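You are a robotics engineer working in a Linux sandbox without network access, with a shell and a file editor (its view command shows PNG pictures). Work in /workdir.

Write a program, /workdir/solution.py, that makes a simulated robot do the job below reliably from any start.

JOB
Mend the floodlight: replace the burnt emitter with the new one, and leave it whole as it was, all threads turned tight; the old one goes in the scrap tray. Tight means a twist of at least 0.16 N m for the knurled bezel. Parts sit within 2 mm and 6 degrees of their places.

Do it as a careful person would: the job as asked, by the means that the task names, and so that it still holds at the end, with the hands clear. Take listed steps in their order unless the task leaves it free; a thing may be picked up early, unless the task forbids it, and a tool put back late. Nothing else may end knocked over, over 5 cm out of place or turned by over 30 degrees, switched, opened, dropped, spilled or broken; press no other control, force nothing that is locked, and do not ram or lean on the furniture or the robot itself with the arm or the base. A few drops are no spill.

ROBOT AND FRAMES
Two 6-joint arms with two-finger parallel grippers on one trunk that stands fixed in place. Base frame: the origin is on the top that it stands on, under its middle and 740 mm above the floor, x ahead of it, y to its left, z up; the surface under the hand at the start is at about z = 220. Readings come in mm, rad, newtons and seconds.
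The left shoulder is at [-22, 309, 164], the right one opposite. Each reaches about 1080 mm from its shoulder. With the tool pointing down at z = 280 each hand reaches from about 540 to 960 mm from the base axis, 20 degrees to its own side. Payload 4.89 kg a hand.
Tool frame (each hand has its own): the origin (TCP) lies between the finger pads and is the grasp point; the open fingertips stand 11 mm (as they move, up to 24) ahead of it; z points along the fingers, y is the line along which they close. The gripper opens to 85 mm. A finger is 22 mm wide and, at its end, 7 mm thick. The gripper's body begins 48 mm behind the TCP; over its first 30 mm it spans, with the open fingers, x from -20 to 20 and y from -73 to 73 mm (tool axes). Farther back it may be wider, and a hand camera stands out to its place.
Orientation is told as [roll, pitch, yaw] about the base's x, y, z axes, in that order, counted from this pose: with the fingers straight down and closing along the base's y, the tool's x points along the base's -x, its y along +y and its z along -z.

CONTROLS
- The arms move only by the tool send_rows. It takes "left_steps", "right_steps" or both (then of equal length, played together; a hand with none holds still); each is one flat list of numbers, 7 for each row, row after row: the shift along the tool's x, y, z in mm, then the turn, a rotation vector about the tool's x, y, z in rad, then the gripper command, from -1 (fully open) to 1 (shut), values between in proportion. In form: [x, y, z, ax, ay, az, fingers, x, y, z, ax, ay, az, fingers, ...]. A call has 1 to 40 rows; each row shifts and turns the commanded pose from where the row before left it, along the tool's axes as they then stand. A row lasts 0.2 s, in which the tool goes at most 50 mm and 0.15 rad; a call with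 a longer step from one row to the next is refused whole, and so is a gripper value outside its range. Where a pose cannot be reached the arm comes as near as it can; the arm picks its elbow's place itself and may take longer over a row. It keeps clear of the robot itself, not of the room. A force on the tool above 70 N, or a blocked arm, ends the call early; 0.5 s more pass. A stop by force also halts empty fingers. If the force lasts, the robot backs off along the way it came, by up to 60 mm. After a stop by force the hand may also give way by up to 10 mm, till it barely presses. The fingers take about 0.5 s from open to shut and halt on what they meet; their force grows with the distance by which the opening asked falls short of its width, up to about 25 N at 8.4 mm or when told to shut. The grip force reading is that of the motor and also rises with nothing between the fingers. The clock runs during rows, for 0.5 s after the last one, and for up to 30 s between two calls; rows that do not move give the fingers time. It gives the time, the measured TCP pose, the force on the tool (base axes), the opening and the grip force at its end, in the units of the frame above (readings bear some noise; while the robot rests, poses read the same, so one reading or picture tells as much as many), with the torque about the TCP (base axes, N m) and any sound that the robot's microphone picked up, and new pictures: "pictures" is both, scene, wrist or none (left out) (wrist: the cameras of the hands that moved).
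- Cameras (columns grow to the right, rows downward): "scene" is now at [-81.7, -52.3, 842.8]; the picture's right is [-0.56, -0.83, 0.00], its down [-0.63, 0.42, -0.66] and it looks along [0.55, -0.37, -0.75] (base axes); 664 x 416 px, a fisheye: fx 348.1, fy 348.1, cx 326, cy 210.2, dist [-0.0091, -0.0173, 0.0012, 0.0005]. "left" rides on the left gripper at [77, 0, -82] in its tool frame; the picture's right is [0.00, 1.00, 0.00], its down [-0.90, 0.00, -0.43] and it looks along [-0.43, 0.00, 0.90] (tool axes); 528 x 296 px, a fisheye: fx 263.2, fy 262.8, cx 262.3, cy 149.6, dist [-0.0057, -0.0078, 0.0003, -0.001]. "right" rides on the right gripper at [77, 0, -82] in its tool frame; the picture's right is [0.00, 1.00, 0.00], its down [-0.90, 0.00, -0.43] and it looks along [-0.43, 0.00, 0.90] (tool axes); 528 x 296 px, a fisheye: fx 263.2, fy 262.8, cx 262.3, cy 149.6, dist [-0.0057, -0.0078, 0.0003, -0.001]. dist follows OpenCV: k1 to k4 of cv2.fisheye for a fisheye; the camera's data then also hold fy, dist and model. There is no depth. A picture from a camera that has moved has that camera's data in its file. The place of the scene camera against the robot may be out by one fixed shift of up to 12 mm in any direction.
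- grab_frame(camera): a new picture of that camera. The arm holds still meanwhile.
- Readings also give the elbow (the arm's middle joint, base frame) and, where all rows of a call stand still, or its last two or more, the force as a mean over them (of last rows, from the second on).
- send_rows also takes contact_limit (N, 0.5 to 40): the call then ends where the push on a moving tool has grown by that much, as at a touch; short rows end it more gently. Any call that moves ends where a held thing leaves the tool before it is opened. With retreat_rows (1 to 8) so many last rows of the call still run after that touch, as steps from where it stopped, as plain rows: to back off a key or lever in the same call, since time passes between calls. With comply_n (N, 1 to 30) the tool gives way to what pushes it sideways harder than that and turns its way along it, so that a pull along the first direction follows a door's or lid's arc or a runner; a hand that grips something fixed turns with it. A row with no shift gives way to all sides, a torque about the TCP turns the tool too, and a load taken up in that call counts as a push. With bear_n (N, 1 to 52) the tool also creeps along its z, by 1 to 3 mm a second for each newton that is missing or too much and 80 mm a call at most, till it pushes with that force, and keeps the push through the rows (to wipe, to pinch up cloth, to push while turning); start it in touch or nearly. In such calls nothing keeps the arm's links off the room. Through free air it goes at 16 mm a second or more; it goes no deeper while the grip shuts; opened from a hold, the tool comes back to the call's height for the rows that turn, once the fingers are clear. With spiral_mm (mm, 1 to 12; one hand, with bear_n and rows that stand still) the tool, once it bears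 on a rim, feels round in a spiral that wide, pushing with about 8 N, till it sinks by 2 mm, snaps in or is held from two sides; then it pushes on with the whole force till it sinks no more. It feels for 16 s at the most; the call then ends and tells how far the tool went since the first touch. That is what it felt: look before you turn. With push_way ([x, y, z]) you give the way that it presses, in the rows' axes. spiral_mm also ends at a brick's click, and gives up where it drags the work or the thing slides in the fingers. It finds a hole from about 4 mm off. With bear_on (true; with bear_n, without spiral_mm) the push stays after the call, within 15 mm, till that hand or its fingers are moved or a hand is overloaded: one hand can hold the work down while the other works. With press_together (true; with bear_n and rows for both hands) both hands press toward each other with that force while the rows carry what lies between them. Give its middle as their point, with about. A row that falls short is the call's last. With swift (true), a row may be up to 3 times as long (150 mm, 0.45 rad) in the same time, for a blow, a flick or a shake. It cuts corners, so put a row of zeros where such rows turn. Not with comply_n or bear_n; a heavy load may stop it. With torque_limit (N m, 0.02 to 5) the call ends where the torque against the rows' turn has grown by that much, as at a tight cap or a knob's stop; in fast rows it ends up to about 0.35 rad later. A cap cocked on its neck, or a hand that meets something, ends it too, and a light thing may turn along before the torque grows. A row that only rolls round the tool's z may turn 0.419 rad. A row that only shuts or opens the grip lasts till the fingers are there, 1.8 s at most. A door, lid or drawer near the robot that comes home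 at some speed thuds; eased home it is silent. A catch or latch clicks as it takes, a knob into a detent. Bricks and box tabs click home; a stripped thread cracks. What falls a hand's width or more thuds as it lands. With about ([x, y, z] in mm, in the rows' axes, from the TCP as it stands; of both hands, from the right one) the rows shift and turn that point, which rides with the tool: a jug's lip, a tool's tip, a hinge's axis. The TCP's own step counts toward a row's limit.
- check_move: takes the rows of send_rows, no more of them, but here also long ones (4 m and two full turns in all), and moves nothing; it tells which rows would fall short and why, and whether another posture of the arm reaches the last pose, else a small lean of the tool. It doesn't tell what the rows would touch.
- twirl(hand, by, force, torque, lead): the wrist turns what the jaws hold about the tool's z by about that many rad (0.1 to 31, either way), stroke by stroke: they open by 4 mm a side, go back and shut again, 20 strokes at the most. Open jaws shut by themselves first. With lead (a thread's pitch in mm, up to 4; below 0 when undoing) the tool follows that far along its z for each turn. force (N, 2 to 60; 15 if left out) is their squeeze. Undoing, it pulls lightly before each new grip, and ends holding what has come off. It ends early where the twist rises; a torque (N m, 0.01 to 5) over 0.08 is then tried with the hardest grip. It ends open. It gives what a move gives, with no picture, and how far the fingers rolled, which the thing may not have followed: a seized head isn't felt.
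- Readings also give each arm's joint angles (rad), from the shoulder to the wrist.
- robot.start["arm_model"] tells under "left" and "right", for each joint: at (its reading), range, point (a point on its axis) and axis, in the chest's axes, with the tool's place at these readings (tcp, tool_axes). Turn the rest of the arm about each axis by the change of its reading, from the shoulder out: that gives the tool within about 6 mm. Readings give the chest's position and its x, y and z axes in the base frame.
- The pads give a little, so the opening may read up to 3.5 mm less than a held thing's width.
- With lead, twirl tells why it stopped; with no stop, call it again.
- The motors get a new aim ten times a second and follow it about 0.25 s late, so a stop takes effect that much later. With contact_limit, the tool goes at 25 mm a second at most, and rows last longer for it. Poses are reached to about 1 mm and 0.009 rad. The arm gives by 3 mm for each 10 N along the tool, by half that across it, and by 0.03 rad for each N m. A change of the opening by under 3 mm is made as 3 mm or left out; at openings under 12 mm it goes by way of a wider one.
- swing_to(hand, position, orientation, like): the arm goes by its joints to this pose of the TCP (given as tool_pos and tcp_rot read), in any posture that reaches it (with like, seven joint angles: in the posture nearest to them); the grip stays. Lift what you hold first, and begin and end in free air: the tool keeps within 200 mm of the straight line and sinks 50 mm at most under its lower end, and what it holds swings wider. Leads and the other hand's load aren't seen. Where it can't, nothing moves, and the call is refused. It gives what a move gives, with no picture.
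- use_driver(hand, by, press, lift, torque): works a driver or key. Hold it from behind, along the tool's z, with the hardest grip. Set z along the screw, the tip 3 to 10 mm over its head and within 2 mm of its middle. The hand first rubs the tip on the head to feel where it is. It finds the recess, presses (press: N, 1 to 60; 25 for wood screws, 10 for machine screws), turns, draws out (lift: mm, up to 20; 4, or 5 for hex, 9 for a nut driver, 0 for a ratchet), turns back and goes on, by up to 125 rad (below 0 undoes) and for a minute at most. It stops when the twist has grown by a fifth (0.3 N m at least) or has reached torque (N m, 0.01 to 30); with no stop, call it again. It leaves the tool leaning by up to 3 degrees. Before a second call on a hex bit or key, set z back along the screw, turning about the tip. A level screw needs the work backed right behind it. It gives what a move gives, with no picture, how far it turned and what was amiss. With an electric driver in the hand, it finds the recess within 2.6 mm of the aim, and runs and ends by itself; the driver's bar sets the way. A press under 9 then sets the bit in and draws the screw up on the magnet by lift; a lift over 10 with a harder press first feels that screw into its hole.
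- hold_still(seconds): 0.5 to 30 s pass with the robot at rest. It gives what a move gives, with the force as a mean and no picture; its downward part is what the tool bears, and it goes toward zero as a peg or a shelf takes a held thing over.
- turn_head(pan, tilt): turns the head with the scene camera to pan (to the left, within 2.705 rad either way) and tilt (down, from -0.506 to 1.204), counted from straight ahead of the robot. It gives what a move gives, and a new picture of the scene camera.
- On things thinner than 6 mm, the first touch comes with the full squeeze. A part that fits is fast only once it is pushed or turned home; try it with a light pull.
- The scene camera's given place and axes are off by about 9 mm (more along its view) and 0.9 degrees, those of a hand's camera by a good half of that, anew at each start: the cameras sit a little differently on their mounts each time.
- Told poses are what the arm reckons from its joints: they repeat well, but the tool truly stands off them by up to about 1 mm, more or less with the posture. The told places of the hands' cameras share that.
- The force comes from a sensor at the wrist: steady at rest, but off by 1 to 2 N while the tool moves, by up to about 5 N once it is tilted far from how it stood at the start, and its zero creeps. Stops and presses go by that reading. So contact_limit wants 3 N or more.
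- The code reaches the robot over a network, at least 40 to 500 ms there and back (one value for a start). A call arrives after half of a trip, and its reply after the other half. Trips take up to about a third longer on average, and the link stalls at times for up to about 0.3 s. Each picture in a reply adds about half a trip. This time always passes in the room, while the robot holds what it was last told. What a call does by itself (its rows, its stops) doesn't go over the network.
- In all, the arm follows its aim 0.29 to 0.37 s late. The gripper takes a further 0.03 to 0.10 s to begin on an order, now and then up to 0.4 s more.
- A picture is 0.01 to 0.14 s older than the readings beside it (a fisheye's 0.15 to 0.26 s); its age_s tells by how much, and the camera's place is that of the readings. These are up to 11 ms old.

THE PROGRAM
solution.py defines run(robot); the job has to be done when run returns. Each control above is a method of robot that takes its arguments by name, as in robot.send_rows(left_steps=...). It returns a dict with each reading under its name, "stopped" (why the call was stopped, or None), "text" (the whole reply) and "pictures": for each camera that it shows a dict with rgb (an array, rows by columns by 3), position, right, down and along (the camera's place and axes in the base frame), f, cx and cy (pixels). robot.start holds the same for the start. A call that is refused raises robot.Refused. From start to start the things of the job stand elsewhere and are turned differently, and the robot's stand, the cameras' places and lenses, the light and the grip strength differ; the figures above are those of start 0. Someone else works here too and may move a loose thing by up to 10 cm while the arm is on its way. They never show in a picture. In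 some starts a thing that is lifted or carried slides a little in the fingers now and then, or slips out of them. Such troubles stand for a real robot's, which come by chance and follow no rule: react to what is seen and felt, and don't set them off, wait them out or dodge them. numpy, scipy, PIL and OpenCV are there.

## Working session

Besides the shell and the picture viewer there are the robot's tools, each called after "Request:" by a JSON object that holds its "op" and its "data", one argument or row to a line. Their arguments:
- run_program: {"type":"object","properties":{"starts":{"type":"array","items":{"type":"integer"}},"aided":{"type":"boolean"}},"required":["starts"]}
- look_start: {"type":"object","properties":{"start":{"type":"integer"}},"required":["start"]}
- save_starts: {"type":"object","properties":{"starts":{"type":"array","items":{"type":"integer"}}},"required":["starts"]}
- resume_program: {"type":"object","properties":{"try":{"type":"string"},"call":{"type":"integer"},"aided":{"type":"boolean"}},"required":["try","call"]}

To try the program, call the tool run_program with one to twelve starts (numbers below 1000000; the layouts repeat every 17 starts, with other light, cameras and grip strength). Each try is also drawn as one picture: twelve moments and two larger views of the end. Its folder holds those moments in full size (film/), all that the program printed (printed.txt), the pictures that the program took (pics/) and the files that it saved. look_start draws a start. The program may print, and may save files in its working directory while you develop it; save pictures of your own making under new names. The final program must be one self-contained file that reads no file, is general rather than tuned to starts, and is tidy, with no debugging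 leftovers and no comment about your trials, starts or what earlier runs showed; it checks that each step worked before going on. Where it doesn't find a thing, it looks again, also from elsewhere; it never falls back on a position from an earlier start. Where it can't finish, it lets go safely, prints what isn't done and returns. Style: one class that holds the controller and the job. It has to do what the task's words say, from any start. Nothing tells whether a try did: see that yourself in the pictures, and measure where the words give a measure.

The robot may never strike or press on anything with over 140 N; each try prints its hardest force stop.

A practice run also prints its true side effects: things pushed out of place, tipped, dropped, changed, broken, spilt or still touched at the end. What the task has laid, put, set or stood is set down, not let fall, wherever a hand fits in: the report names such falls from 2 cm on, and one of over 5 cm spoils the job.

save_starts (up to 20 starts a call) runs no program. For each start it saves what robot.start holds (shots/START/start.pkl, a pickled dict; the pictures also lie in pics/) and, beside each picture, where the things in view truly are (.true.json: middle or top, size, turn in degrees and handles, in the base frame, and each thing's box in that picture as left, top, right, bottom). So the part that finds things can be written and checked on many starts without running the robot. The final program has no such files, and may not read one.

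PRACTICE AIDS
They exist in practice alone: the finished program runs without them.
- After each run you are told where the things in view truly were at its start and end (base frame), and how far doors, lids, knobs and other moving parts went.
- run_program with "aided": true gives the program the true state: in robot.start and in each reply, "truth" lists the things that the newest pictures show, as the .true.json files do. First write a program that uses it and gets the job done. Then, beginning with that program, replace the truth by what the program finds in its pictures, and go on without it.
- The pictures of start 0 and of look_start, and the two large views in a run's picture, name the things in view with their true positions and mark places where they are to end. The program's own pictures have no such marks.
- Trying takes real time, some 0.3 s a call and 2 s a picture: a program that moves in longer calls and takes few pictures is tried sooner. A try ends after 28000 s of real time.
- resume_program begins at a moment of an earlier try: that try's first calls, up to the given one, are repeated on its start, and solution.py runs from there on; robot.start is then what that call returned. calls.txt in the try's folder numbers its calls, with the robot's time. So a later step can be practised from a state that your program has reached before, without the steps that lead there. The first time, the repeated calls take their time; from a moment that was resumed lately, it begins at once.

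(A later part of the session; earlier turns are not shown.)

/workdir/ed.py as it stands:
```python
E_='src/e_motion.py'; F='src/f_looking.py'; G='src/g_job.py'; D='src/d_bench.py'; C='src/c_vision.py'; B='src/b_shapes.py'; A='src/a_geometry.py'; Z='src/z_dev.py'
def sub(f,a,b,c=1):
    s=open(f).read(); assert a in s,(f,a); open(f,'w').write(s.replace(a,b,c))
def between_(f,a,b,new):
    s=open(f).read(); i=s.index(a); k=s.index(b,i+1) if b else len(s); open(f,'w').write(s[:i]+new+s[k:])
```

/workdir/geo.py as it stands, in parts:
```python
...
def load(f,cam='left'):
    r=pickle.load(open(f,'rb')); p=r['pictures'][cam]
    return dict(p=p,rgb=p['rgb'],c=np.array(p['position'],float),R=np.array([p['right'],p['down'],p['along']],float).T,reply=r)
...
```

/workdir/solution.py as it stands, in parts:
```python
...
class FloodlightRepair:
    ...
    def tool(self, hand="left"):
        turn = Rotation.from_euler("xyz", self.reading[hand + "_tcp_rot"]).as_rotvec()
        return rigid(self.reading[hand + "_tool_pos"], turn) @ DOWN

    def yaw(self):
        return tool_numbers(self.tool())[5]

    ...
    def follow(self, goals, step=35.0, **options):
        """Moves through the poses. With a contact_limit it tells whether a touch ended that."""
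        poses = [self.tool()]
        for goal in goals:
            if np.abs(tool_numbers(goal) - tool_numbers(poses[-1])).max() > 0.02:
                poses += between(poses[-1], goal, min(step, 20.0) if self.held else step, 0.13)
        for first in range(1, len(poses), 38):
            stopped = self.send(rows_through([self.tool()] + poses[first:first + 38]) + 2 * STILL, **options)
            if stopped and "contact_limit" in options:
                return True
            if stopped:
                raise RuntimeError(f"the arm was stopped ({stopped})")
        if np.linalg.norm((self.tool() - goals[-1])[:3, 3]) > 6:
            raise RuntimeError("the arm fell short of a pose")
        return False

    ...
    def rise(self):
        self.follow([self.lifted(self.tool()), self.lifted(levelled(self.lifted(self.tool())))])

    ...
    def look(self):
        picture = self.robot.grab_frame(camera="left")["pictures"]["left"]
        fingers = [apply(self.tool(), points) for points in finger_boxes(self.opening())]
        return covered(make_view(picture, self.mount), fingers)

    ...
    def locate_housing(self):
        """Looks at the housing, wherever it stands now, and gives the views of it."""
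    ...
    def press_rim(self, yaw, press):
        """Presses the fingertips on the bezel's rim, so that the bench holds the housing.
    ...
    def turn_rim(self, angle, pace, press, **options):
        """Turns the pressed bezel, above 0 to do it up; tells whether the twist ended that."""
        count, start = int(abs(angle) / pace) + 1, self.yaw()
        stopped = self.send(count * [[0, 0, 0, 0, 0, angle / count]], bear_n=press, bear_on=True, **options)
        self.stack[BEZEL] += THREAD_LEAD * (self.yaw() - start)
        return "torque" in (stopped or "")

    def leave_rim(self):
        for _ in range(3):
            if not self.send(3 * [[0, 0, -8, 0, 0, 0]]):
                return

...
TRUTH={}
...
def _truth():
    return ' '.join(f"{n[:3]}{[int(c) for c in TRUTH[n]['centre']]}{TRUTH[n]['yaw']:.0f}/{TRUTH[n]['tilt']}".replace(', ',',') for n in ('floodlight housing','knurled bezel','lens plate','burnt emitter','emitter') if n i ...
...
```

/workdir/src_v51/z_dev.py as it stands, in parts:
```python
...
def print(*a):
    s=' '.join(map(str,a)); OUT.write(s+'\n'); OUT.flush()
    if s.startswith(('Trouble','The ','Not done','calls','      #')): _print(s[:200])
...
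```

```bash
cd /workdir && cat src/f_looking.py && cat src/b_shapes.py
```

```text
    # ------------------------------------------------------------------------ looking

    def look(self):
        picture = self.robot.grab_frame(camera="left")["pictures"]["left"]
        fingers = [apply(self.tool(), points) for points in finger_boxes(self.opening())]
        return covered(make_view(picture, self.mount), fingers)

    def look_past_load(self):
        """Measures how an upright part sits across the fingers, and gives the view of what lies beyond it."""
        view, shape = self.look(), SHAPES[self.held]
        if self.holds_upright():
            hold = DOWN @ self.hold
            pose = match_held(view, shape, self.tool() @ DOWN @ standing(*hold[:3, 3], yaw_of(hold)))
            if support([view], shape, pose) > 0.25:
                self.hold = inverse(self.tool()) @ pose
        return covered(view, [apply(self.tool() @ self.hold, body_points(self.held))])

    def views_of(self, place, count, height=125.0):
        """Views of a place from above, each from another side."""
        self.rise()
        self.set_opening(85)
        views, obstacles = [], self.obstacles(None)
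        for _ in range(count):
            options = []
            for yaw, shift in product(YAWS, [(0, 0), (-35, 0), (-20, 55), (-20, -55), (35, 0)]):
                pose = hand_at(*place[:2], height, yaw) @ rigid((*shift, 0))
                eye = apply(pose, (77, 0, -82))
                base = min([np.linalg.norm(eye - view.camera[:3, 3]) for view in views] + [110])
                options.append((5 * abs(yaw - self.yaw()) + 0.3 * np.hypot(*shift) - base
                                - 3 * self.room(pose, 85, obstacles), [pose]))
            self.go_to_best(options)
            views.append(self.look())
        return views

    def survey(self, elsewhere=False):
        """Views of the whole bench from high up; they renew its clutter's map and the tray's pose."""
        self.rise()
        self.set_opening(85)
        stops = [(235, y, 290, -np.pi) for y in (90, -110, -310)]
        if elsewhere:
            stops = [(x, y, 260, -1.57) for y in (-300, -130, 40, 200) for x in (150, 260)]
        views = []
        for stop in sorted(stops, key=lambda stop: abs(stop[1] - np.sign(self.tool()[1, 3] + 110) * 500)):
            way = self.route([hand_at(*stop)])
            if way:
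                self.follow(way)
                views.append(self.look())
        if not views:
            raise RuntimeError("the hand can't get over the bench")
        self.chart(views)
        return views

    def chart(self, views):
        self.clutter, self.tray = clutter_map(views), find_tray(views)

    def housing_shape(self):
        return stacked((HOUSING_SHAPE, 0), *[(SHAPES[part], z) for part, z in self.stack.items()])

    def find_floodlight(self):
        """Finds the whole floodlight, and calibrates the hand camera's mount on it."""
        shape = self.housing_shape()
        for elsewhere in (False, True):
            overview = self.survey(elsewhere)
            for place in ring_places(overview, (22, 29.7), 87.5, 3):
                views = self.views_of(place, 1, 220)
                guess = match_standing(views, shape, standing(*place, 0), 27)
                if support(views, shape, guess) < 0.4:
                    continue
                self.poses[HOUSING] = guess
                views += self.views_of(guess[:2, 3], 5, 135)
                correction = calibrate(views, shape, guess)
                views = remounted(views, correction)
                pose = match_standing(views, shape, guess, 15)
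                if min(support([view], shape, pose) for view in views) > 0.45:
                    self.mount = self.mount @ correction
                    self.poses[HOUSING] = pose
                    self.chart(remounted(overview, correction))
                    return
        raise RuntimeError("the floodlight isn't to be seen")

    def housing_in(self, views, span):
        """Fits the housing near its last place; tells whether the views bear that out."""
        shape, earlier = self.housing_shape(), self.poses[HOUSING]
        pose = fit(views, shape, earlier, STANDING)[0]
        if span:
            pose = best_fit(views, shape, [pose, match_standing(views, shape, earlier, span)], STANDING)
        if min(support([view], shape, pose) for view in views) < (0.23 if self.held else 0.33):
            return False
        self.poses[HOUSING] = nearest_half_turn(standing(*pose[:2, 3], 0, yaw_of(pose)), earlier)
        return True

    def locate_housing(self):
        """Looks at the housing, wherever it stands now, and gives the views of it."""
        for place in self.places_for(HOUSING):
            views = self.views_of(place, 2, 135)
            earlier = self.poses[HOUSING]
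            self.poses[HOUSING] = standing(*place[:2], 0, yaw_of(earlier))
            if self.housing_in(views, 18):
                return views
            self.poses[HOUSING] = earlier
        raise RuntimeError("the housing isn't to be seen")

    def without_others(self, views, part, on_housing=False):
        """The views with the other known things blanked out, since they look much like the part."""
        clouds = [apply(pose, body_points(other)) for other, pose in self.poses.items()
                  if other not in (part, HOUSING) and other not in self.stack]
        if not on_housing:
            clouds.append(apply(self.poses[HOUSING], self.housing_shape().edges[::2, :3]))
        return [covered(view, clouds) for view in views]

    def match_loose(self, views, part, place):
        """(likeness, pose) of a loose part near the place, on the bench or dropped on the housing."""
        choices = []
        for floor in (0, part.seat):
            if not floor or np.linalg.norm(place[:2] - self.poses[HOUSING][:2, 3]) < 40:
                shown = self.without_others(views, part, on_housing=floor > 0)
                pose = match_lying(shown, part, (*place[:2], floor))
                sunk = apply(pose, body_points(part))[:, 2].min() < floor - 4
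                choices.append((0 if sunk else likeness(shown, SHAPES[part], pose), pose))
        return max(choices, key=lambda choice: choice[0])

    def places_for(self, part):
        """Yields where a part may be: where it was last, then what surveys of the bench suggest."""
        if part in self.poses:
            yield middle_of(part, self.poses[part])
        for elsewhere in (False, True):
            views = self.survey(elsewhere)
            if part is HOUSING:
                shape = self.housing_shape()
                poses = [match_standing(views, shape, standing(*place, 0), 15)
                         for place in ring_places(views, (25, 29), 75 if BEZEL in self.stack else 62, 8)]
                choices = [(support(views, shape, pose), pose) for pose in poses]
            else:
                shown = self.without_others(views, part)
                places = ring_places(shown, (part.radius,), part.height / 2, 5)
                if part in self.poses:
                    last = self.poses[part][:2, 3]
                    places += sorted(blob_places(shown, 20, 14), key=lambda place: np.linalg.norm(place - last))[:4]
                    places.append(self.poses[HOUSING][:2, 3])
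                choices = [self.match_loose(views, part, place) for place in places]
            for _, pose in sorted(choices, key=lambda choice: -choice[0])[:3]:
                yield middle_of(part, pose)

    def locate(self, part):
        """Looks at a part, wherever it is now, and gives its pose."""
        if part in self.stack:
            views = self.locate_housing()
            pose = fit(views, SHAPES[part], raised(self.poses[HOUSING], self.stack[part]), SEATED)[0]
            if support(views, SHAPES[part], pose) > 0.3:
                if part is BURNT:
                    pose = by_its_mark(views, pose)
                    self.emitter_turn = np.pi * (pose[:3, 0] @ self.poses[HOUSING][:3, 0] < 0)
                self.poses[part] = pose
                return pose
            del self.stack[part]
        for place in self.places_for(part):
            views = self.views_of(place, 2, 125 + 25 * (place[2] > 50))
            mark, pose = self.match_loose(views, part, place)
            if mark > 0.42:
                if part is NEW:
                    pose = by_its_mark(views, pose)
                elif part in self.poses:
                    pose = nearest_half_turn(pose, self.poses[part])
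                self.poses[part] = pose
                return pose
        raise RuntimeError(f"the {part.name} isn't to be seen")

    def locate_tray(self):
        for elsewhere in (False, True):
            self.survey(elsewhere)
            if self.tray is not None:
                return
        raise RuntimeError("the scrap tray isn't to be seen")

# ---------------------------------------------------------------------------- shapes

# edges: rows of point and direction. solids: upright tubes (x, y, inner, outer, bottom, top)
# that hide edges; their outlines count as edges too.
Shape = namedtuple("Shape", "edges solids")


def circle(radius, z, x=0.0, y=0.0):
    angles = np.linspace(0, 2 * np.pi, int(10 + 2.6 * radius), endpoint=False)
    cos, sin, zero = np.cos(angles), np.sin(angles), 0 * angles
    return np.column_stack([x + radius * cos, y + radius * sin, z + zero, -sin, cos, zero])


def line(start, end, gap=2.0):
    along = np.subtract(end, start)
    length = np.linalg.norm(along)
    count = int(length / gap) + 1
    points = start + np.outer((np.arange(count) + 0.5) / count, along)
    return np.column_stack([points, np.tile(along / length, (count, 1))])


def rectangle(x0, x1, y0, y1, z):
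    corners = [(x0, y0, z), (x1, y0, z), (x1, y1, z), (x0, y1, z)]
    return np.vstack([line(corners[i - 1], corners[i]) for i in range(4)])


def stacked(*layers):
    """One shape made of (shape, height) pairs."""
    return Shape(np.vstack([shape.edges + (0, 0, z, 0, 0, 0) for shape, z in layers]),
                 np.vstack([shape.solids + (0, 0, 0, 0, z, z) for shape, z in layers]))


PINS = [(17.0, 0.0), (-17.0, 0.0)]
LEDS = list(product((9.55, -9.55), repeat=2))
ORANGE_CHIP = (-4.0, 19.3, 3.6)

HOUSING_SHAPE = Shape(
    np.vstack([rectangle(-32.8, 32.8, -27.8, 27.8, 1.5),
               rectangle(30.5, 32.5, -10.5, 10.5, 40), rectangle(-32.5, -30.5, -10.5, 10.5, 40),
               circle(29, 53), circle(25.1, 64), circle(19.5, 69.5),
               *[circle(1.35, 77.2, *pin) for pin in PINS]]),
    np.array([(0, 0, 0, 29, 6, 53), (0, 0, 0, 25.1, 53, 64), (0, 0, 0, 19.5, 64, 69.5),
              *[(*pin, 0, 1.35, 69.5, 77.2) for pin in PINS]]))
EMITTER_SHAPE = Shape(
    np.vstack([circle(23, 3), circle(23, 0), circle(3.9, 15), *[circle(3.55, 3.4, *led) for led in LEDS],
               *[circle(1.9, z, *pin) for pin in PINS for z in (0, 3)]]),
    np.array([(0, 0, 0, 23, 0, 3), (0, 0, 0, 3.9, 3, 15)]))
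LENS_SHAPE = Shape(
    np.vstack([circle(24, 11), circle(24, 0), circle(4.6, 11), circle(4.6, 0),
               *[circle(1.9, 11, *pin) for pin in PINS], *[circle(7.75, 11, *led) for led in LEDS]]),
    np.array([(0, 0, 0, 24, 0, 11)]))
BEZEL_SHAPE = Shape(
    np.vstack([circle(22, 31.5), circle(29.7, 31.5), circle(29.7, 0), circle(26, 0)]),
    np.array([(0, 0, 26, 29.7, 0, 28), (0, 0, 22, 29.7, 28, 31.5)]))

# seat: the height of its underside on the housing. width: where the fingers take it from above.
# depth: the TCP's height over its underside in that grip. waist: the height of a grip across its rim.
Part = namedtuple("Part", "name radius height seat width depth waist")
HOUSING = Part("housing", 44, 78, 0, 0, 0, 0)
BURNT = Part("burnt emitter", 23, 15, 69.5, 8, 29, 1.5)
NEW = Part("new emitter", 23, 15, 69.5, 8, 29, 1.5)
LENS = Part("lens plate", 24, 11, 72.5, 48, 23, 5.5)
BEZEL = Part("bezel", 30, 32, 56, 60, 28, 22)
SHAPES = {HOUSING: HOUSING_SHAPE, BURNT: EMITTER_SHAPE, NEW: EMITTER_SHAPE,
          LENS: LENS_SHAPE, BEZEL: BEZEL_SHAPE}


def visible_edges(shape, eye):
    """The edges and outlines of a shape that show from a point in its frame."""
    edges = [shape.edges]
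    for x, y, _, radius, bottom, top in shape.solids:
        way = np.arctan2(eye[1] - y, eye[0] - x)
        spread = np.arccos(min(radius / (np.hypot(eye[0] - x, eye[1] - y) + 1e-6), 1))
        if spread > 0.5 and top - bottom > 5:
            for angle in (way - spread, way + spread):
                foot = (x + radius * np.cos(angle), y + radius * np.sin(angle))
                edges.append(line((*foot, bottom), (*foot, top), 3.0 if radius > 5 else 1.3))
    edges = np.vstack(edges)
    points, rays = edges[:, :3], eye - edges[:, :3] + 1e-9
    hidden = np.zeros(len(edges), bool)
    for x, y, inner, outer, bottom, top in shape.solids:
        ends = (np.array([[bottom + 0.3], [top - 0.3]]) - points[:, 2]) / rays[:, 2]
        first, last = np.maximum(ends.min(0), 0), np.minimum(ends.max(0), 1)
        offset, level = points[:, :2] - (x, y), rays[:, :2]
        nearest = np.clip(-(offset * level).sum(1) / (level * level).sum(1), first, last)
        radii = np.linalg.norm(offset + np.array([nearest, first, last])[..., None] * level, axis=2)
        hidden |= (last > first) & (radii[0] < outer - 0.3) & (radii[1:].max(0) > inner + 0.3)
    return edges[~hidden]


def fingertip(opening):
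    """How far the fingertips stand ahead of the TCP."""
    return np.sqrt(57 ** 2 - (opening / 2 - 6) ** 2) - 33


def box(xs, ys, zs):
    return np.array(list(product(*[np.linspace(*ends, 4) for ends in (xs, ys, zs)])))


def finger_boxes(opening):
    tip, half = fingertip(opening), opening / 2
    boxes = [box((-11, 11), (half, half + 8), (tip - 38, tip)),
             box((-11, 11), (half + 2, half + 17), (tip - 50, tip - 22)),
             box((-16, 16), (half, half + 32), (-70, tip - 46))]
    return boxes + [points * (1, -1, 1) for points in boxes]


def hand_points(opening):
    palm, camera = box((-38, 38), (-45, 45), (-150, -75)), box((45, 100), (-45, 45), (-110, -62))
    return np.vstack(finger_boxes(opening) + [palm, camera])


def wrist_points(tool, arm_base):
    """Points around the three joints of the wrist, in the base frame."""
    joint = apply(tool, (0, 0, -242))
    x, y = joint[:2] - arm_base[:2]
    bearing = np.arctan2(y, x) + 134 / np.hypot(x, y)
    axle = np.array([-np.sin(bearing), np.cos(bearing), 0])
    link = np.cross(axle, tool[:3, 2])
    link *= 100 / np.linalg.norm(link)
    return np.vstack([joint + offset + box(*3 * [(-50, 50)]) for offset in (0, link, link + 127 * axle)])


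def body_points(part):
    return SHAPES[part].edges[::2, :3]


def middle_of(part, pose):
    return apply(pose, (0, 0, part.height / 2))


def resting(part, pose, place):
    """The part turned as in that pose, with its middle over the place and its lowest point on it."""
    lowest = apply(pose, body_points(part))[:, 2].min()
    return rigid(place - np.array([*middle_of(part, pose)[:2], lowest])) @ pose
```

```bash
cd /workdir && cat > t17.py <<'E'
import pickle,glob,sys,numpy as np
for d in sorted(glob.glob('runs/05[124]_start*')):
    try: L=pickle.load(open(d+'/log.pkl','rb'))
    except Exception as e: print(d,e); continue
    rows=[]
    for e in L:
        T={t['name']:t for t in e['truth']}
        if 'knurled bezel' in T and 'floodlight housing' in T:
            b,h=T['knurled bezel'],T['floodlight housing']
            if np.hypot(b['centre'][0]-h['centre'][0],b['centre'][1]-h['centre'][1])<3 and not e['held']:
                rows.append((e['tag'].split('/')[-1],'emitter' in T and T['emitter']['centre'][2]>60,round((b['yaw']-h['yaw']+180)%360-180),b['centre'][2]))
    out=[];last=None
    for r in rows:
        if r[1:]!=last: out.append(f"{'*' if r[1] else ''}{r[2]}@{r[3]}")
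        last=r[1:]
    print(d[5:],' '.join(out))
print(L[-1]['truth'])
E
python3 t17.py
```

```text
051_start12 0@72.0 46@72.0 -35@73.0 -114@74.0 166@75.0 7@76.0 *9@76.0 *89@75.0 *172@74.0 *-109@73.0 *-28@71.0 *-87@71.0
051_start14 0@72.0 46@72.0 -34@73.0 -113@74.0 168@75.0 6@76.0 *15@76.0 *95@75.0 *174@74.0 *-105@73.0 *-25@71.0 *-81@71.0
051_start15 0@72.0 45@72.0 -35@73.0 -114@74.0 167@75.0 9@76.0 *16@76.0 *95@75.0 *172@74.0 *-30@73.0 *48@72.0 *-82@71.0
051_start7 0@72.0 42@72.0 -36@73.0 -115@74.0 166@75.0 10@76.0 *-10@76.0 *70@75.0 *149@74.0 *-132@73.0 *-52@71.0 *-106@71.0
052_start17 0@72.0 46@72.0 -34@73.0 -113@74.0 168@75.0 7@76.0 *10@76.0 *90@75.0 *169@74.0 *-111@73.0 *-33@71.0 *-86@71.0
052_start18 0@72.0 45@72.0 73@72.0 -6@73.0 -86@74.0 -166@75.0 8@76.0 *-20@76.0 *62@75.0 *-159@74.0 *-78@73.0 *2@72.0 *-116@71.0
052_start19 0@72.0 46@72.0 -34@73.0 -115@74.0 166@75.0 11@76.0 *4@76.0 *86@75.0 *165@74.0 *-116@73.0 *-22@71.0
052_start20 0@72.0 45@72.0 -35@73.0 -114@74.0 167@75.0 16@76.0 *6@76.0 *86@75.0 *164@74.0 *-116@73.0 *-37@71.0 *-92@71.0
052_start21 0@72.0 46@72.0 -35@73.0 -115@74.0 165@75.0 7@76.0 *6@76.0 *85@75.0 *164@74.0 *-116@73.0 *-37@71.0 *-90@71.0
052_start22 0@72.0 46@72.0 -35@73.0 -113@74.0 168@75.0 6@76.0 *6@76.0 *86@75.0 *166@74.0 *-115@73.0 *-34@71.0 *-90@71.0
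052_start23 0@72.0 45@72.0 144@72.0 -115@73.0 -15@73.0 84@73.0 -176@74.0 -76@74.0 23@75.0 123@75.0 -137@75.0 -38@76.0 4@76.0
052_start24 0@72.0 45@72.0 -34@73.0 -113@74.0 168@75.0 4@76.0 *-6@76.0 *74@75.0 *153@74.0 *-128@73.0 *-48@71.0 *-103@71.0
054_start23 0@72.0 45@72.0 146@72.0 -114@73.0 -14@73.0 86@73.0 -173@74.0 -74@74.0 27@75.0 127@75.0 -133@75.0 -32@76.0 2@76.0 *-96@76.0 *164@76.0 *63@75.0 *-37@75.0 *-138@74.0 *123@74.0 *22@74.0 *-78@73.0 *-178@73.0 *82@72.0 *-18@72.0 *-119@71.0 *172@71.0
054_start25 0@72.0 45@72.0 -35@73.0 -117@74.0 165@75.0 8@76.0 *8@76.0 *88@75.0 *166@74.0 *-114@73.0 *-33@71.0 *-89@71.0
054_start26 0@72.0 46@72.0 -34@73.0 -113@74.0 168@75.0 9@76.0 *15@76.0 *95@75.0 *173@74.0 *-107@73.0 *23@72.0
054_start27 0@72.0 46@72.0 -34@73.0 -114@74.0 166@75.0 2@76.0 *36@76.0 *115@75.0 *-167@74.0 *-87@73.0 *-6@71.0 *-61@71.0
054_start28 0@72.0 45@72.0 -34@73.0 -113@74.0 167@75.0 12@76.0 *-14@76.0 *-126@76.0 *-46@74.0 *34@73.0 *113@72.0 *-58@71.0
054_start29 0@72.0 45@72.0 -35@73.0 -112@74.0 169@75.0 3@76.0 *17@76.0 *96@75.0 *175@74.0 *-105@73.0 *-27@71.0 *-81@71.0
[{'name': 'floodlight housing', 'centre': [169.0, -182.0, 39.0], 'size': [66.0, 58.0, 78.0], 'yaw': -168.0, 'tilt': 0, 'foot_top_z': [0.0, 78.0]}, {'name': 'emitter', 'centre': [169.0, -183.0, 76.0], 'size': [46.0, 46.0, 15.0], 'yaw': -168.0, 'tilt': 0, 'foot_top_z': [69.0, 84.0]}, {'name': 'lens plate', 'centre': [169.0, -183.0, 77.0], 'size': [48.0, 48.0, 11.0], 'yaw': -168.0, 'tilt': 0, 'foot_top_z': [72.0, 83.0]}, {'name': 'knurled bezel', 'centre': [169.0, -182.0, 71.0], 'size': [60.0, 60.0, 32.0], 'yaw': 111.0, 'tilt': 0, 'foot_top_z': [55.0, 87.0]}, {'name': 'burnt emitter', 'centre': [253.0, -366.0, 12.0], 'size': [46.0, 46.0, 15.0], 'yaw': 171.0, 'tilt': 0, 'foot_top_z': [4.0, 19.0]}, {'name':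 'flood scrap', 'top': [251.0, -368.0, 4.0], 'size': [124.0, 94.0], 'yaw': -90.0}, {'name': 'white keypad', 'centre': [28.0, -105.0, 8.0], 'size': [42.0, 88.0, 16.0], 'yaw': -89.0, 'tilt': 0, 'foot_top_z': [0.0, 16.0]}, {'name': 'ribbed block', 'centre': [131.0, -23.0, 8.0], 'size': [60.0, 60.0, 16.0], 'yaw': -101.0, 'tilt': 0, 'foot_top_z': [0.0, 16.0]}, {'name': 'ribbed block', 'centre': [248.0, -30.0, 8.0], 'size': [60.0, 60.0, 16.0], 'yaw': -90.0, 'tilt': 0, 'foot_top_z': [0.0, 16.0]}, {'name': 'scrap tray', 'centre': [251.0, -368.0, 14.0], 'size': [130.0, 100.0, 28.0], 'yaw': -90.0, 'tilt': 0, 'foot_top_z': [0.0, 28.0]}, {'name': 'leaflet', 'centre': [475.0, -175.0, 133.0], 'size': [420.0, 193.0, 265.0], 'yaw': -88.0, 'tilt': 0, 'foot_top_z': [0.0, 265.0]}]
```

```bash
cd /workdir && grep -E "turn_rim|press_rim" runs/054_start26/full.txt | tail -22; echo; grep -E "turn_rim|press_rim" runs/054_start27/full.txt | tail -22; ls runs/054_start26
```

```text
#72 p17 105s press_rim(-3.70, 45) -> 0.04 [ 182.8 -237.6  109.1] F[-6.3, 7.1, 45.6] T0.06 w46.8
#73 p17 109s turn_rim(-0.80, 0.06, 45) -> False [ 183.6 -238.2  109.4] F[-3.5, 3.4, 45.1] T0.02 w46.5 rise 0.19 yaw -2.90
#81 p18 122s press_rim(-3.70, 28) -> 0.02 [ 182.9 -236.7  109.7] F[-4.1, 4.6, 28.3] T0.04 w45.5
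#82 p18 128s turn_rim(-4.90, 0.26, 28) -> False [ 186.7 -236.8  110.4] F[0.9, 3.3, 29.4] T-0.07 w46.5 rise 1.43 yaw 1.20
#90 p19 146s press_rim(-3.70, 28) -> 0.02 [ 182.6 -236.   111. ] F[-3.9, 5.2, 27.2] T0.03 w45.2
#91 p19 154s turn_rim(-4.90, 0.26, 28) -> False [ 186.2 -236.3  111.7] F[2.0, 5.4, 28.7] T-0.03 w46.5 rise 2.73 yaw 1.20
#99 p20 172s press_rim(-3.70, 28) -> 0.03 [ 182.7 -236.3  111.8] F[-4.4, 4.4, 28.2] T0.04 w45.5
#100 p20 178s turn_rim(-4.90, 0.26, 28) -> False [ 186.9 -236.7  112.9] F[1.0, 4.0, 28.2] T-0.05 w46.5 rise 3.53 yaw 1.19
#109 p21 198s press_rim(-3.70, 28) -> 0.02 [ 182.9 -237.   113.3] F[-3.7, 4.1, 27.1] T0.01 w45.2
#110 p21 202s turn_rim(-4.90, 0.26, 28) -> True [ 184.6 -238.1  114.6] F[-0.3, -0.1, 1.9] T-0.01 w42.0 rise 4.70 yaw -0.20
#363 p70 604s press_rim(1.20, 28) -> 0.05 [ 183.1 -234.   114.1] F[-0.5, 6.2, 26.9] T-0.01 w45.2
#364 p70 611s turn_rim(4.90, 0.15, 28) -> False [ 181.8 -235.8  112.8] F[-3.1, 1.4, 28.0] T0.05 w44.8 rise 3.49 yaw -3.70
#372 p71 629s press_rim(1.20, 28) -> 0.04 [ 183.6 -234.5  112.7] F[-0.6, 6.1, 28.6] T0.03 w45.5
#373 p71 637s turn_rim(4.90, 0.15, 28) -> False [ 182.7 -235.1  111.7] F[-2.2, 1.0, 28.0] T0.06 w45.5 rise 2.09 yaw -3.69
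#381 p72 655s press_rim(1.20, 28) -> 0.01 [ 183.5 -234.6  111.8] F[0.1, 6.1, 27.0] T0.02 w45.2
#382 p72 664s turn_rim(4.90, 0.15, 28) -> False [ 182.8 -235.3  110.4] F[-0.2, 0.3, 26.9] T0.07 w45.5 rise 1.19 yaw -3.70
#390 p73 682s press_rim(1.20, 28) -> 0.03 [ 182.9 -234.4  110.4] F[-1.0, 6.3, 27.4] T0.01 w45.2
#391 p73 688s turn_rim(4.90, 0.15, 28) -> True [ 183.  -235.1  110.3] F[0.4, -0.9, 2.4] T-0.01 w42.5 rise 0.01 yaw -2.79
#398 p74 704s press_rim(1.20, 28) -> 0.00 [ 183.5 -234.   109.4] F[-0.1, 6.1, 28.2] T0.02 w46.0
#399 p74 705s turn_rim(0.05, 0.03, 28) -> False [ 183.8 -234.2  109.4] F[0.4, 6.4, 29.1] T0.07 w46.0 rise -0.05 yaw 1.16
#400 p74 707s turn_rim(0.04, 0.03, 28) -> False [ 183.6 -234.3  109.5] F[-0.1, 6.4, 26.3] T-0.03 w45.5 rise -0.06 yaw 1.11
#401 p74 708s turn_rim(0.05, 0.03, 28) -> False [ 183.4 -234.7  109.5] F[-2.0, 2.7, 25.9] T0.32 w45.5 rise -0.07 yaw 1.07

#73 p17 108s turn_rim(-0.80, 0.06, 45) -> False [ 223.3 -223.   109.6] F[-5.1, 4.3, 44.4] T-0.04 w47.6 rise 0.19 yaw -2.90
#81 p18 120s press_rim(-3.70, 28) -> 0.01 [ 223.8 -221.6  110.3] F[-3.5, 5.6, 27.1] T0.04 w44.8
#82 p18 126s turn_rim(-4.90, 0.26, 28) -> False [ 226.9 -222.5  111.1] F[4.1, 6.3, 30.7] T-0.06 w45.6 rise 1.93 yaw 1.20
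#90 p19 144s press_rim(-3.70, 28) -> -0.01 [ 223.4 -222.7  111.3] F[-3.4, 5.1, 27.3] T0.06 w44.8
#91 p19 152s turn_rim(-4.90, 0.26, 28) -> False [ 226.1 -222.6  112.4] F[2.7, 3.0, 30.0] T-0.06 w45.6 rise 2.93 yaw 1.20
#99 p20 170s press_rim(-3.70, 28) -> 0.01 [ 223.3 -222.3  112.4] F[-4.2, 6.1, 29.3] T0.04 w45.6
#100 p20 176s turn_rim(-4.90, 0.26, 28) -> False [ 227.8 -223.   113.3] F[1.4, 5.9, 30.4] T-0.08 w46.4 rise 4.03 yaw 1.20
#108 p21 194s press_rim(-3.70, 28) -> 0.01 [ 223.6 -222.   113.8] F[-3.5, 6.2, 27.9] T0.03 w45.2
#109 p21 199s turn_rim(-4.90, 0.26, 28) -> True [ 225.7 -226.2  115.2] F[0.9, -0.2, 2.1] T0.0 w42.0 rise 5.08 yaw -0.27
#334 p64 552s press_rim(1.20, 28) -> 0.01 [ 222.6 -220.3  114.3] F[0.1, 5.2, 28.7] T0.01 w46.0
#335 p64 560s turn_rim(4.90, 0.15, 28) -> False [ 220.7 -222.1  113. ] F[-3.9, 2.2, 27.8] T0.03 w46.4 rise 3.59 yaw -3.70
#343 p65 578s press_rim(1.20, 28) -> 0.00 [ 223.1 -221.1  113.2] F[0.4, 5.4, 28.4] T0.03 w46.4
#344 p65 585s turn_rim(4.90, 0.15, 28) -> False [ 221.6 -221.8  112. ] F[-0.9, 1.4, 26.9] T0.03 w45.6 rise 2.49 yaw -3.70
#352 p66 603s press_rim(1.20, 28) -> 0.01 [ 222.3 -219.4  112.1] F[-1.7, 6.0, 28.3] T-0.04 w45.6
#353 p66 611s turn_rim(4.90, 0.15, 28) -> False [ 221.1 -220.7  111. ] F[-4.7, 2.3, 27.5] T0.04 w46.0 rise 1.39 yaw -3.70
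#361 p67 629s press_rim(1.20, 28) -> 0.01 [ 221.5 -220.2  110.9] F[-0.8, 5.5, 26.7] T-0.02 w45.2
#362 p67 636s turn_rim(4.90, 0.15, 28) -> False [ 222.2 -220.7  109.5] F[-0.1, 1.9, 28.2] T0.02 w46.0 rise 0.19 yaw -3.70
#370 p68 654s press_rim(1.20, 28) -> 0.00 [ 221.9 -219.9  109.7] F[-0.6, 5.9, 28.5] T-0.04 w46.0
#371 p68 657s turn_rim(4.90, 0.15, 28) -> True [ 222.1 -219.7  110.2] F[-0.9, 0.8, 1.7] T-0.03 w42.8 rise -0.05 yaw 0.32
#378 p69 667s press_rim(1.20, 28) -> 0.01 [ 221.8 -220.5  109.6] F[-0.2, 5.1, 28.4] T-0.11 w46.0
#379 p69 669s turn_rim(0.05, 0.03, 28) -> False [ 221.  -220.8  109.4] F[-2.4, 2.4, 27.7] T0.25 w46.4 rise 0.05 yaw 1.16
#380 p69 670s turn_rim(0.02, 0.03, 28) -> False [ 221.1 -221.   109.3] F[-2.1, 1.4, 27.9] T0.4 w46.4 rise 0.05 yaw 1.15
calls.txt
film
film.png
full.txt
log.pkl
pics
printed.txt
solution.py
```

```bash
cd /workdir && python3 - <<'E'
from ed import *
sub(E_,'''            if stopped and "contact_limit" in options:
''','''            if "left the tool" in (stopped or ""):  # something that the fingers only touched
                return self.follow(goals, step, **options)
            if stopped and "contact_limit" in options:
''')
E
tail -15 runs/055_start26/solution.py
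cat > exp.py <<'E'

def rel():
    return (TRUTH['knurled bezel']['yaw']-TRUTH['floodlight housing']['yaw']+180)%360-180
def sweep(j,step,n,press,stop=0.45,yaw=None):
    z=j.press_rim(yaw if yaw is not None else (0.8 if step>0 else -3),press); o=[]; r0=rel(); y0=j.yaw()
    for k in range(n):
        j.turn_rim(step,0.1,press); t=j.reading['left_wrist_torque'][2]-z
        if k%2 or abs(t)>0.12:
            j.look(); o.append(f"({np.degrees(j.yaw()-y0):.0f},{rel():.0f},h{TRUTH['floodlight housing']['yaw']:.0f}){100*t:.0f}")
        else: o.append(f"{100*t:.0f}")
        if abs(t)>stop: break
    zz=j.tool()[2,3]
    j.leave_rim(); j.rise(); j.look()
    _print('sweep',step,press,'from',r0,'to',rel(),f'z{zz:.1f}',*o); _print(_truth())
def experiment(j):
    j.locate_housing()
    sweep(j,-0.06,24,45,1)
    sweep(j,0.08,50,45,0.5)
    sweep(j,-0.06,24,45,1)
    sweep(j,0.08,50,45,0.5)
E
python3 mkx.py 054_start26 74
```

```text
    j=restore(robot)
    try: experiment(j)
    finally: pickle.dump(LOG,open('log.pkl','wb'))
def experiment(j):
    j.locate_housing()
    low,high=j.housing_yaws()
    z=j.press_rim(-1.5,50); o=[]
    for k in range(30):
        j.turn_rim(-0.02,0.025,50); o.append(f"{j.reading['left_wrist_torque'][2]-z:.2f}")
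    _print('back',*o); j.leave_rim(); j.locate_housing(); _print(_truth())
    z=j.press_rim(-0.5,50); o=[]
    for k in range(30):
        j.turn_rim(0.03,0.035,50); t=j.reading['left_wrist_torque'][2]-z; o.append(f"{t:.2f}")
        if t>0.5: break
    _print('fore',*o); j.leave_rim(); j.locate_housing(); _print(_truth())
call 395 _run_code/tighten/press_rim ['housing', 'new emitter', 'bezel', 'lens plate', 'burnt emitter'] {'new emitter': 69.5, 'lens plate': 72.5, 'bezel': np.float64(56.00769329437369)} None 42.5
```

Request:
{"op": "resume_program", "data": {
  "try": "054_start26",
  "call": 404,
  "aided": true
}}

```text
start 26: the program ran to its end; ended at 888 s after 180 calls; force stops 0; side effects: none; picture: runs/057_start26/film.png
truly, at the start (base frame, mm): floodlight housing middle [183.0, -237.0, 39.0], turned -126.0 degrees; emitter middle [179.0, 52.0, 8.0], turned 89.0 degrees; lens plate middle [183.0, -237.0, 78.0], turned -126.0 degrees; knurled bezel middle [183.0, -237.0, 72.0], turned -126.0 degrees; burnt emitter middle [183.0, -237.0, 77.0], turned -126.0 degrees; flood scrap top [251.0, -425.0, 4.0], turned -101.0 degrees; leaflet middle [482.0, -228.0, 133.0], turned -90.0 degrees; ribbed block middle [248.0, -30.0, 8.0], turned -90.0 degrees; ribbed block middle [145.0, 1.0, 8.0], turned -96.0 degrees; leaflet middle [487.0, 290.0, 133.0], turned -90.0 degrees
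truly, at the end (base frame, mm): floodlight housing middle [184.0, -240.0, 39.0], turned -132.0 degrees; emitter middle [184.0, -241.0, 77.0], turned -133.0 degrees; lens plate middle [184.0, -240.0, 78.0], turned -132.0 degrees; knurled bezel middle [184.0, -240.0, 72.0], turned -120.0 degrees; burnt emitter middle [252.0, -425.0, 12.0], turned -127.0 degrees; flood scrap top [251.0, -425.0, 4.0], turned -101.0 degrees; scrap tray middle [251.0, -425.0, 14.0], turned -101.0 degrees; white keypad middle [28.0, -105.0, 8.0], turned -89.0 degrees; ribbed block middle [248.0, -30.0, 8.0], turned -90.0 degrees; ribbed block middle [145.0, 1.0, 8.0], turned -96.0 degrees; leaflet middle [482.0, -228.0, 133.0], turned -90.0 degrees
sweep -0.06 45 from 17.0 to 99.0 z109.1 -2 (7,23,h-127)-3 (9,26,h-127)-22 (13,30,h-127)-4 -3 (20,37,h-127)-7 -6 (27,43,h-127)-4 -2 (34,50,h-127)-1 -7 (41,57,h-127)-4 -4 (48,64,h-127)-7 -4 (55,71,h-127)-5 -6 (61,78,h-127)-8 -9 (68,85,h-127)-6 -5 (75,92,h-127)-4 -6 (82,99,h-127)-6
flo[183,-235,39]-127/0 knu[183,-235,72]-28/0 len[183,-235,78]-127/0 bur[252,-425,12]-127/0 emi[183,-235,77]-127/0
sweep 0.08 45 from 99.0 to 12.0 z108.8 2 (-9,90,h-127)1 2 (-18,81,h-127)3 1 (-27,72,h-127)1 2 (-36,63,h-127)-1 1 (-45,54,h-127)1 2 (-55,45,h-127)1 1 (-64,36,h-127)1 -1 (-73,27,h-127)0 1 (-82,18,h-127)2 1 (-90,12,h-129)78
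flo[183,-237,39]-130/0 knu[183,-237,72]-118/0 len[183,-237,78]-129/0 bur[252,-425,12]-127/0 emi[183,-237,77]-130/0
sweep -0.06 45 from 12.0 to 94.0 z109.0 -9 (7,19,h-130)-6 -7 (13,25,h-129)-25 (17,28,h-129)-23 (21,32,h-129)-7 (24,35,h-129)-16 (27,39,h-129)-6 -9 (34,45,h-129)-7 -7 (41,52,h-129)-2 -4 (48,59,h-129)-8 -8 (55,66,h-129)4 -7 (62,73,h-129)-7 -5 (68,80,h-129)-7 -7 (75,87,h-129)-6 -9 (83,94,h-129)-6
flo[184,-238,39]-129/0 knu[184,-238,72]-35/0 len[184,-238,78]-129/0 bur[252,-425,12]-127/0 emi[184,-239,77]-129/0
sweep 0.08 45 from 94.0 to 12.0 z108.4 -2 (-9,85,h-129)-2 1 (-18,76,h-129)-2 -3 (-28,67,h-129)-3 -1 (-36,58,h-129)1 0 (-46,49,h-129)2 -1 (-55,39,h-129)0 9 (-64,31,h-129)10 -8 (-73,21,h-129)1 (-77,17,h-129)27 (-83,12,h-129)-1 (-86,12,h-132)72
flo[184,-240,39]-132/0 knu[184,-240,72]-120/0 len[184,-240,78]-132/0 bur[252,-425,12]-127/0 emi[184,-241,77]-133/0
```

```bash
cd /workdir && python3 - <<'E'
import re
s=open('exp.py').read()
s=s[:s.index('def experiment')]+'''def experiment(j):
    j.locate_housing()
    sweep(j,-0.04,44,45,1)
    sweep(j,0.05,70,45,0.5)
    sweep(j,-0.04,30,45,1)
'''
open('exp.py','w').write(s)
E
tail -8 runs/054_start27/calls.txt; python3 mkx.py 054_start27 69
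```

```text
376 663.4 s send_rows
377 665.0 s send_rows
378 667.4 s send_rows
379 669.2 s send_rows
380 670.2 s send_rows
381 671.3 s send_rows
382 672.6 s send_rows
383 674.4 s send_rows
call 375 _run_code/tighten/press_rim ['housing', 'new emitter', 'bezel', 'lens plate', 'burnt emitter'] {'new emitter': 69.5, 'lens plate': 72.5, 'bezel': np.float64(55.9499158332176)} None 42.4
```

Request:
{"op": "resume_program", "data": {
  "try": "054_start27",
  "call": 383,
  "aided": true
}}

```text
start 27: the program ran to its end; ended at 857 s after 209 calls; force stops 0; side effects: none; picture: runs/058_start27/film.png
truly, at the start (base frame, mm): floodlight housing middle [224.0, -222.0, 39.0], turned -148.0 degrees; emitter middle [195.0, -117.0, 8.0], turned 40.0 degrees; lens plate middle [224.0, -222.0, 78.0], turned -148.0 degrees; knurled bezel middle [224.0, -222.0, 72.0], turned -148.0 degrees; burnt emitter middle [224.0, -222.0, 77.0], turned -148.0 degrees; flood scrap top [231.0, -397.0, 4.0], turned -83.0 degrees; leaflet middle [463.0, -211.0, 133.0], turned -89.0 degrees; ribbed block middle [248.0, -30.0, 8.0], turned -90.0 degrees; leaflet middle [487.0, 290.0, 133.0], turned -90.0 degrees
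truly, at the end (base frame, mm): floodlight housing middle [225.0, -226.0, 39.0], turned -148.0 degrees; emitter middle [225.0, -226.0, 77.0], turned -147.0 degrees; lens plate middle [225.0, -226.0, 78.0], turned -147.0 degrees; knurled bezel middle [225.0, -226.0, 71.0], turned -148.0 degrees; burnt emitter middle [232.0, -397.0, 12.0], turned -140.0 degrees; flood scrap top [231.0, -397.0, 4.0], turned -83.0 degrees; scrap tray middle [231.0, -397.0, 14.0], turned -83.0 degrees; ribbed block middle [248.0, -30.0, 8.0], turned -90.0 degrees; leaflet middle [463.0, -211.0, 133.0], turned -89.0 degrees; ribbed block middle [138.0, -30.0, 8.0], turned -90.0 degrees; white keypad middle [28.0, -105.0, 8.0], turned -89.0 degrees
sweep -0.04 45 from -62.0 to 37.0 z109.0 (2,-61,h-150)-36 (4,-58,h-150)-24 (6,-56,h-150)-17 (9,-53,h-150)-12 -9 (13,-49,h-150)-7 -8 (18,-44,h-150)-7 -6 (23,-40,h-150)-5 -6 (27,-36,h-149)-5 -4 (32,-32,h-149)1 -6 (36,-27,h-149)-6 -4 (41,-23,h-149)-4 -8 (46,-18,h-149)-6 -6 (50,-14,h-149)-6 -7 (55,-9,h-149)-5 -4 (59,-5,h-149)-4 -4 (64,0,h-149)-5 -5 (69,4,h-149)-5 -3 (73,9,h-149)-6 -6 (78,14,h-149)-4 -1 (82,18,h-149)-7 -6 (87,23,h-149)-5 -5 (92,27,h-149)-6 -5 (96,31,h-149)-6 -5 (100,36,h-149)1
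flo[223,-221,39]-149/0 knu[223,-221,72]-112/0 len[224,-222,78]-149/0 bur[232,-397,12]-140/0 emi[223,-222,77]-149/0
sweep 0.05 45 from 37.0 to -64.0 z108.7 2 (-6,31,h-149)3 0 (-11,26,h-149)2 3 (-17,20,h-149)1 2 (-23,14,h-149)2 2 (-28,9,h-149)0 -5 (-34,3,h-149)4 5 (-40,-3,h-149)2 4 (-46,-9,h-149)2 4 (-51,-14,h-149)2 2 (-57,-20,h-149)1 2 (-63,-26,h-149)2 3 (-68,-31,h-149)3 2 (-74,-38,h-149)3 4 (-80,-43,h-149)-2 5 (-85,-49,h-149)3 7 (-91,-55,h-149)11 (-94,-57,h-149)17 (-97,-60,h-149)30 (-99,-62,h-149)43 (-102,-64,h-150)60
flo[224,-223,39]-150/0 knu[224,-223,71]146/0 len[224,-223,77]-151/0 bur[232,-397,12]-140/0 emi[224,-224,76]-150/0
sweep -0.04 45 from -64.0 to 0.0 z108.0 (2,-64,h-150)-31 (4,-64,h-149)-53 (7,-61,h-149)-42 (9,-59,h-149)-25 (11,-57,h-149)-21 (14,-54,h-149)-15 (16,-52,h-149)-13 (18,-50,h-149)-10 -9 (23,-45,h-149)-9 -9 (28,-40,h-149)-9 -1 (32,-36,h-149)-5 -5 (37,-32,h-149)-6 -8 (41,-27,h-149)-6 -6 (46,-23,h-148)-8 -7 (51,-19,h-148)-8 -8 (55,-14,h-148)-6 -8 (60,-9,h-148)-6 -6 (64,-5,h-148)-8 -8 (69,0,h-148)-6
flo[225,-226,39]-148/0 knu[225,-226,71]-148/0 len[225,-226,78]-147/0 bur[232,-397,12]-140/0 emi[225,-226,77]-147/0
```

```bash
cd /workdir && python3 - <<'E'
import pickle
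L=pickle.load(open('runs/054_start26/log.pkl','rb'))
for i,e in enumerate(L[:19]): print(i+1,e['call'],e['tag'])
s=open('exp.py').read()
s=s[:s.index('def experiment')]+'''def experiment(j):
    j.locate_housing()
    sweep(j,0.03,70,45,0.35)
    sweep(j,-0.03,30,45,1)
    sweep(j,0.05,70,45,0.35)
'''
open('exp.py','w').write(s)
E
python3 mkx.py 054_start26 16
```

```text
1 5 _run_code/find_floodlight/survey
2 8 _run_code/find_floodlight/survey
3 11 _run_code/find_floodlight/survey
4 14 _run_code/find_floodlight/views_of
5 17 _run_code/find_floodlight/views_of
6 20 _run_code/find_floodlight/views_of
7 23 _run_code/find_floodlight/views_of
8 26 _run_code/find_floodlight/views_of
9 29 _run_code/find_floodlight/views_of
10 32 locate/places_for/survey
11 35 locate/places_for/survey
12 38 locate/places_for/survey
13 41 _run_code/locate/views_of
14 44 _run_code/locate/views_of
15 47 unscrew/locate_housing/views_of
16 50 unscrew/locate_housing/views_of
17 69 take_off/unscrew/press_rim
18 78 take_off/unscrew/press_rim
19 87 take_off/unscrew/press_rim
call 50 unscrew/locate_housing/views_of ['housing', 'new emitter'] {'burnt emitter': 69.5, 'lens plate': 72.5, 'bezel': 56} None 85.2
```

Request:
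{"op": "resume_program", "data": {
  "try": "054_start26",
  "call": 50,
  "aided": true
}}

```text
start 26: the program ran to its end; ended at 211 s after 122 calls; force stops 0; side effects: none; picture: runs/059_start26/film.png
truly, at the start (base frame, mm): floodlight housing middle [183.0, -237.0, 39.0], turned -126.0 degrees; emitter middle [179.0, 52.0, 8.0], turned 89.0 degrees; lens plate middle [183.0, -237.0, 78.0], turned -126.0 degrees; knurled bezel middle [183.0, -237.0, 72.0], turned -126.0 degrees; burnt emitter middle [183.0, -237.0, 77.0], turned -126.0 degrees; flood scrap top [251.0, -425.0, 4.0], turned -101.0 degrees; leaflet middle [482.0, -228.0, 133.0], turned -90.0 degrees; ribbed block middle [248.0, -30.0, 8.0], turned -90.0 degrees; ribbed block middle [145.0, 1.0, 8.0], turned -96.0 degrees; leaflet middle [487.0, 290.0, 133.0], turned -90.0 degrees
truly, at the end (base frame, mm): floodlight housing middle [184.0, -240.0, 39.0], turned -126.0 degrees; emitter middle [179.0, 52.0, 8.0], turned 89.0 degrees; lens plate middle [184.0, -240.0, 78.0], turned -126.0 degrees; knurled bezel middle [184.0, -240.0, 72.0], turned -126.0 degrees; burnt emitter middle [184.0, -240.0, 77.0], turned -126.0 degrees; flood scrap top [251.0, -425.0, 4.0], turned -101.0 degrees; scrap tray middle [251.0, -425.0, 14.0], turned -101.0 degrees; white keypad middle [28.0, -105.0, 8.0], turned -89.0 degrees; ribbed block middle [248.0, -30.0, 8.0], turned -90.0 degrees; ribbed block middle [145.0, 1.0, 8.0], turned -96.0 degrees; leaflet middle [482.0, -228.0, 133.0], turned -90.0 degrees
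truly, parts that move: brown mailer right inner wall turns from 90 (shut) to 0 (open) degrees: 0 at the start, 0 to 0 on the way, 0 at the end; brown mailer right wall top turns from 90 (shut) to 0 (open) degrees: 0 at the start, 0 to 0 on the way, 0 at the end
sweep 0.03 45 from 0.0 to 0.0 z108.8 (-0,0,h-126)52
flo[183,-237,39]-127/0 knu[183,-237,72]-127/0 len[183,-237,78]-127/0 bur[183,-237,77]-127/0 emi[179,52,8]89/0
sweep -0.03 45 from 0.0 to 50.0 z109.0 (1,0,h-126)-33 (3,2,h-126)-33 (4,4,h-126)-33 (6,6,h-126)-32 (8,7,h-126)-34 (10,9,h-126)-27 (12,11,h-126)-26 (13,13,h-126)-24 (15,14,h-126)-26 (17,16,h-126)-21 (19,17,h-125)-18 (20,19,h-125)-15 (22,20,h-125)-15 (24,22,h-125)-11 -11 (27,25,h-125)-9 -7 (31,29,h-125)-1 -7 (34,32,h-125)-6 -8 (38,36,h-125)-5 -7 (41,39,h-125)-6 -6 (45,43,h-125)-7 -8 (48,46,h-125)-1 -6 (52,50,h-125)2
flo[184,-238,39]-125/0 knu[184,-238,72]-75/0 len[184,-239,78]-125/0 bur[184,-239,77]-125/0 emi[179,52,8]89/0
sweep 0.05 45 from 50.0 to 0.0 z108.7 4 (-6,44,h-125)6 8 (-11,39,h-125)5 3 (-17,33,h-125)7 7 (-23,27,h-125)9 9 (-28,22,h-125)14 (-31,19,h-125)18 (-34,16,h-125)22 (-37,13,h-125)20 (-40,11,h-125)23 (-42,9,h-126)27 (-45,6,h-126)32 (-48,3,h-126)30 (-51,1,h-126)31 (-53,0,h-126)70
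flo[184,-240,39]-126/0 knu[184,-240,72]-126/0 len[184,-240,78]-126/0 bur[184,-240,77]-126/0 emi[179,52,8]89/0
```

```bash
cd /workdir && python3 - <<'E'
import pickle
L=pickle.load(open('runs/054_start26/log.pkl','rb'))
for i,e in enumerate(L[:26]): 
    if i>19: print(i+1,e['call'],e['tag'])
s=open('exp.py').read()
s=s[:s.index('def experiment')]+'''def stroke(j,ang,press=28,yaw=1.2):
    j.press_rim(yaw,press); r0=rel(); f=j.turn_rim(ang,0.15,press,torque_limit=0.12,comply_n=2); j.leave_rim(); j.rise(); j.look()
    _print('stroke',r0,'->',rel(),f,TRUTH['knurled bezel']['centre'][2])
def experiment(j):
    j.locate_housing(); j.rim_level=110.0
    for k in range(3): stroke(j,4.9)
    stroke(j,3.0)
    sweep(j,0.06,70,45,0.45)
    sweep(j,-0.04,24,45,1)
'''
open('exp.py','w').write(s)
E
python3 mkx.py 054_start26 23
```

```text
21 106 take_off/unscrew/press_rim
22 115 locate/locate_housing/views_of
23 118 locate/locate_housing/views_of
24 122 _run_code/take_off/take
25 131 take_off/set_aside/look_past_load
26 142 locate/locate_housing/views_of
call 118 locate/locate_housing/views_of ['housing', 'new emitter'] {'burnt emitter': 69.5, 'lens plate': 72.5, 'bezel': np.float64(60.69584499008006)} None 85.2
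```

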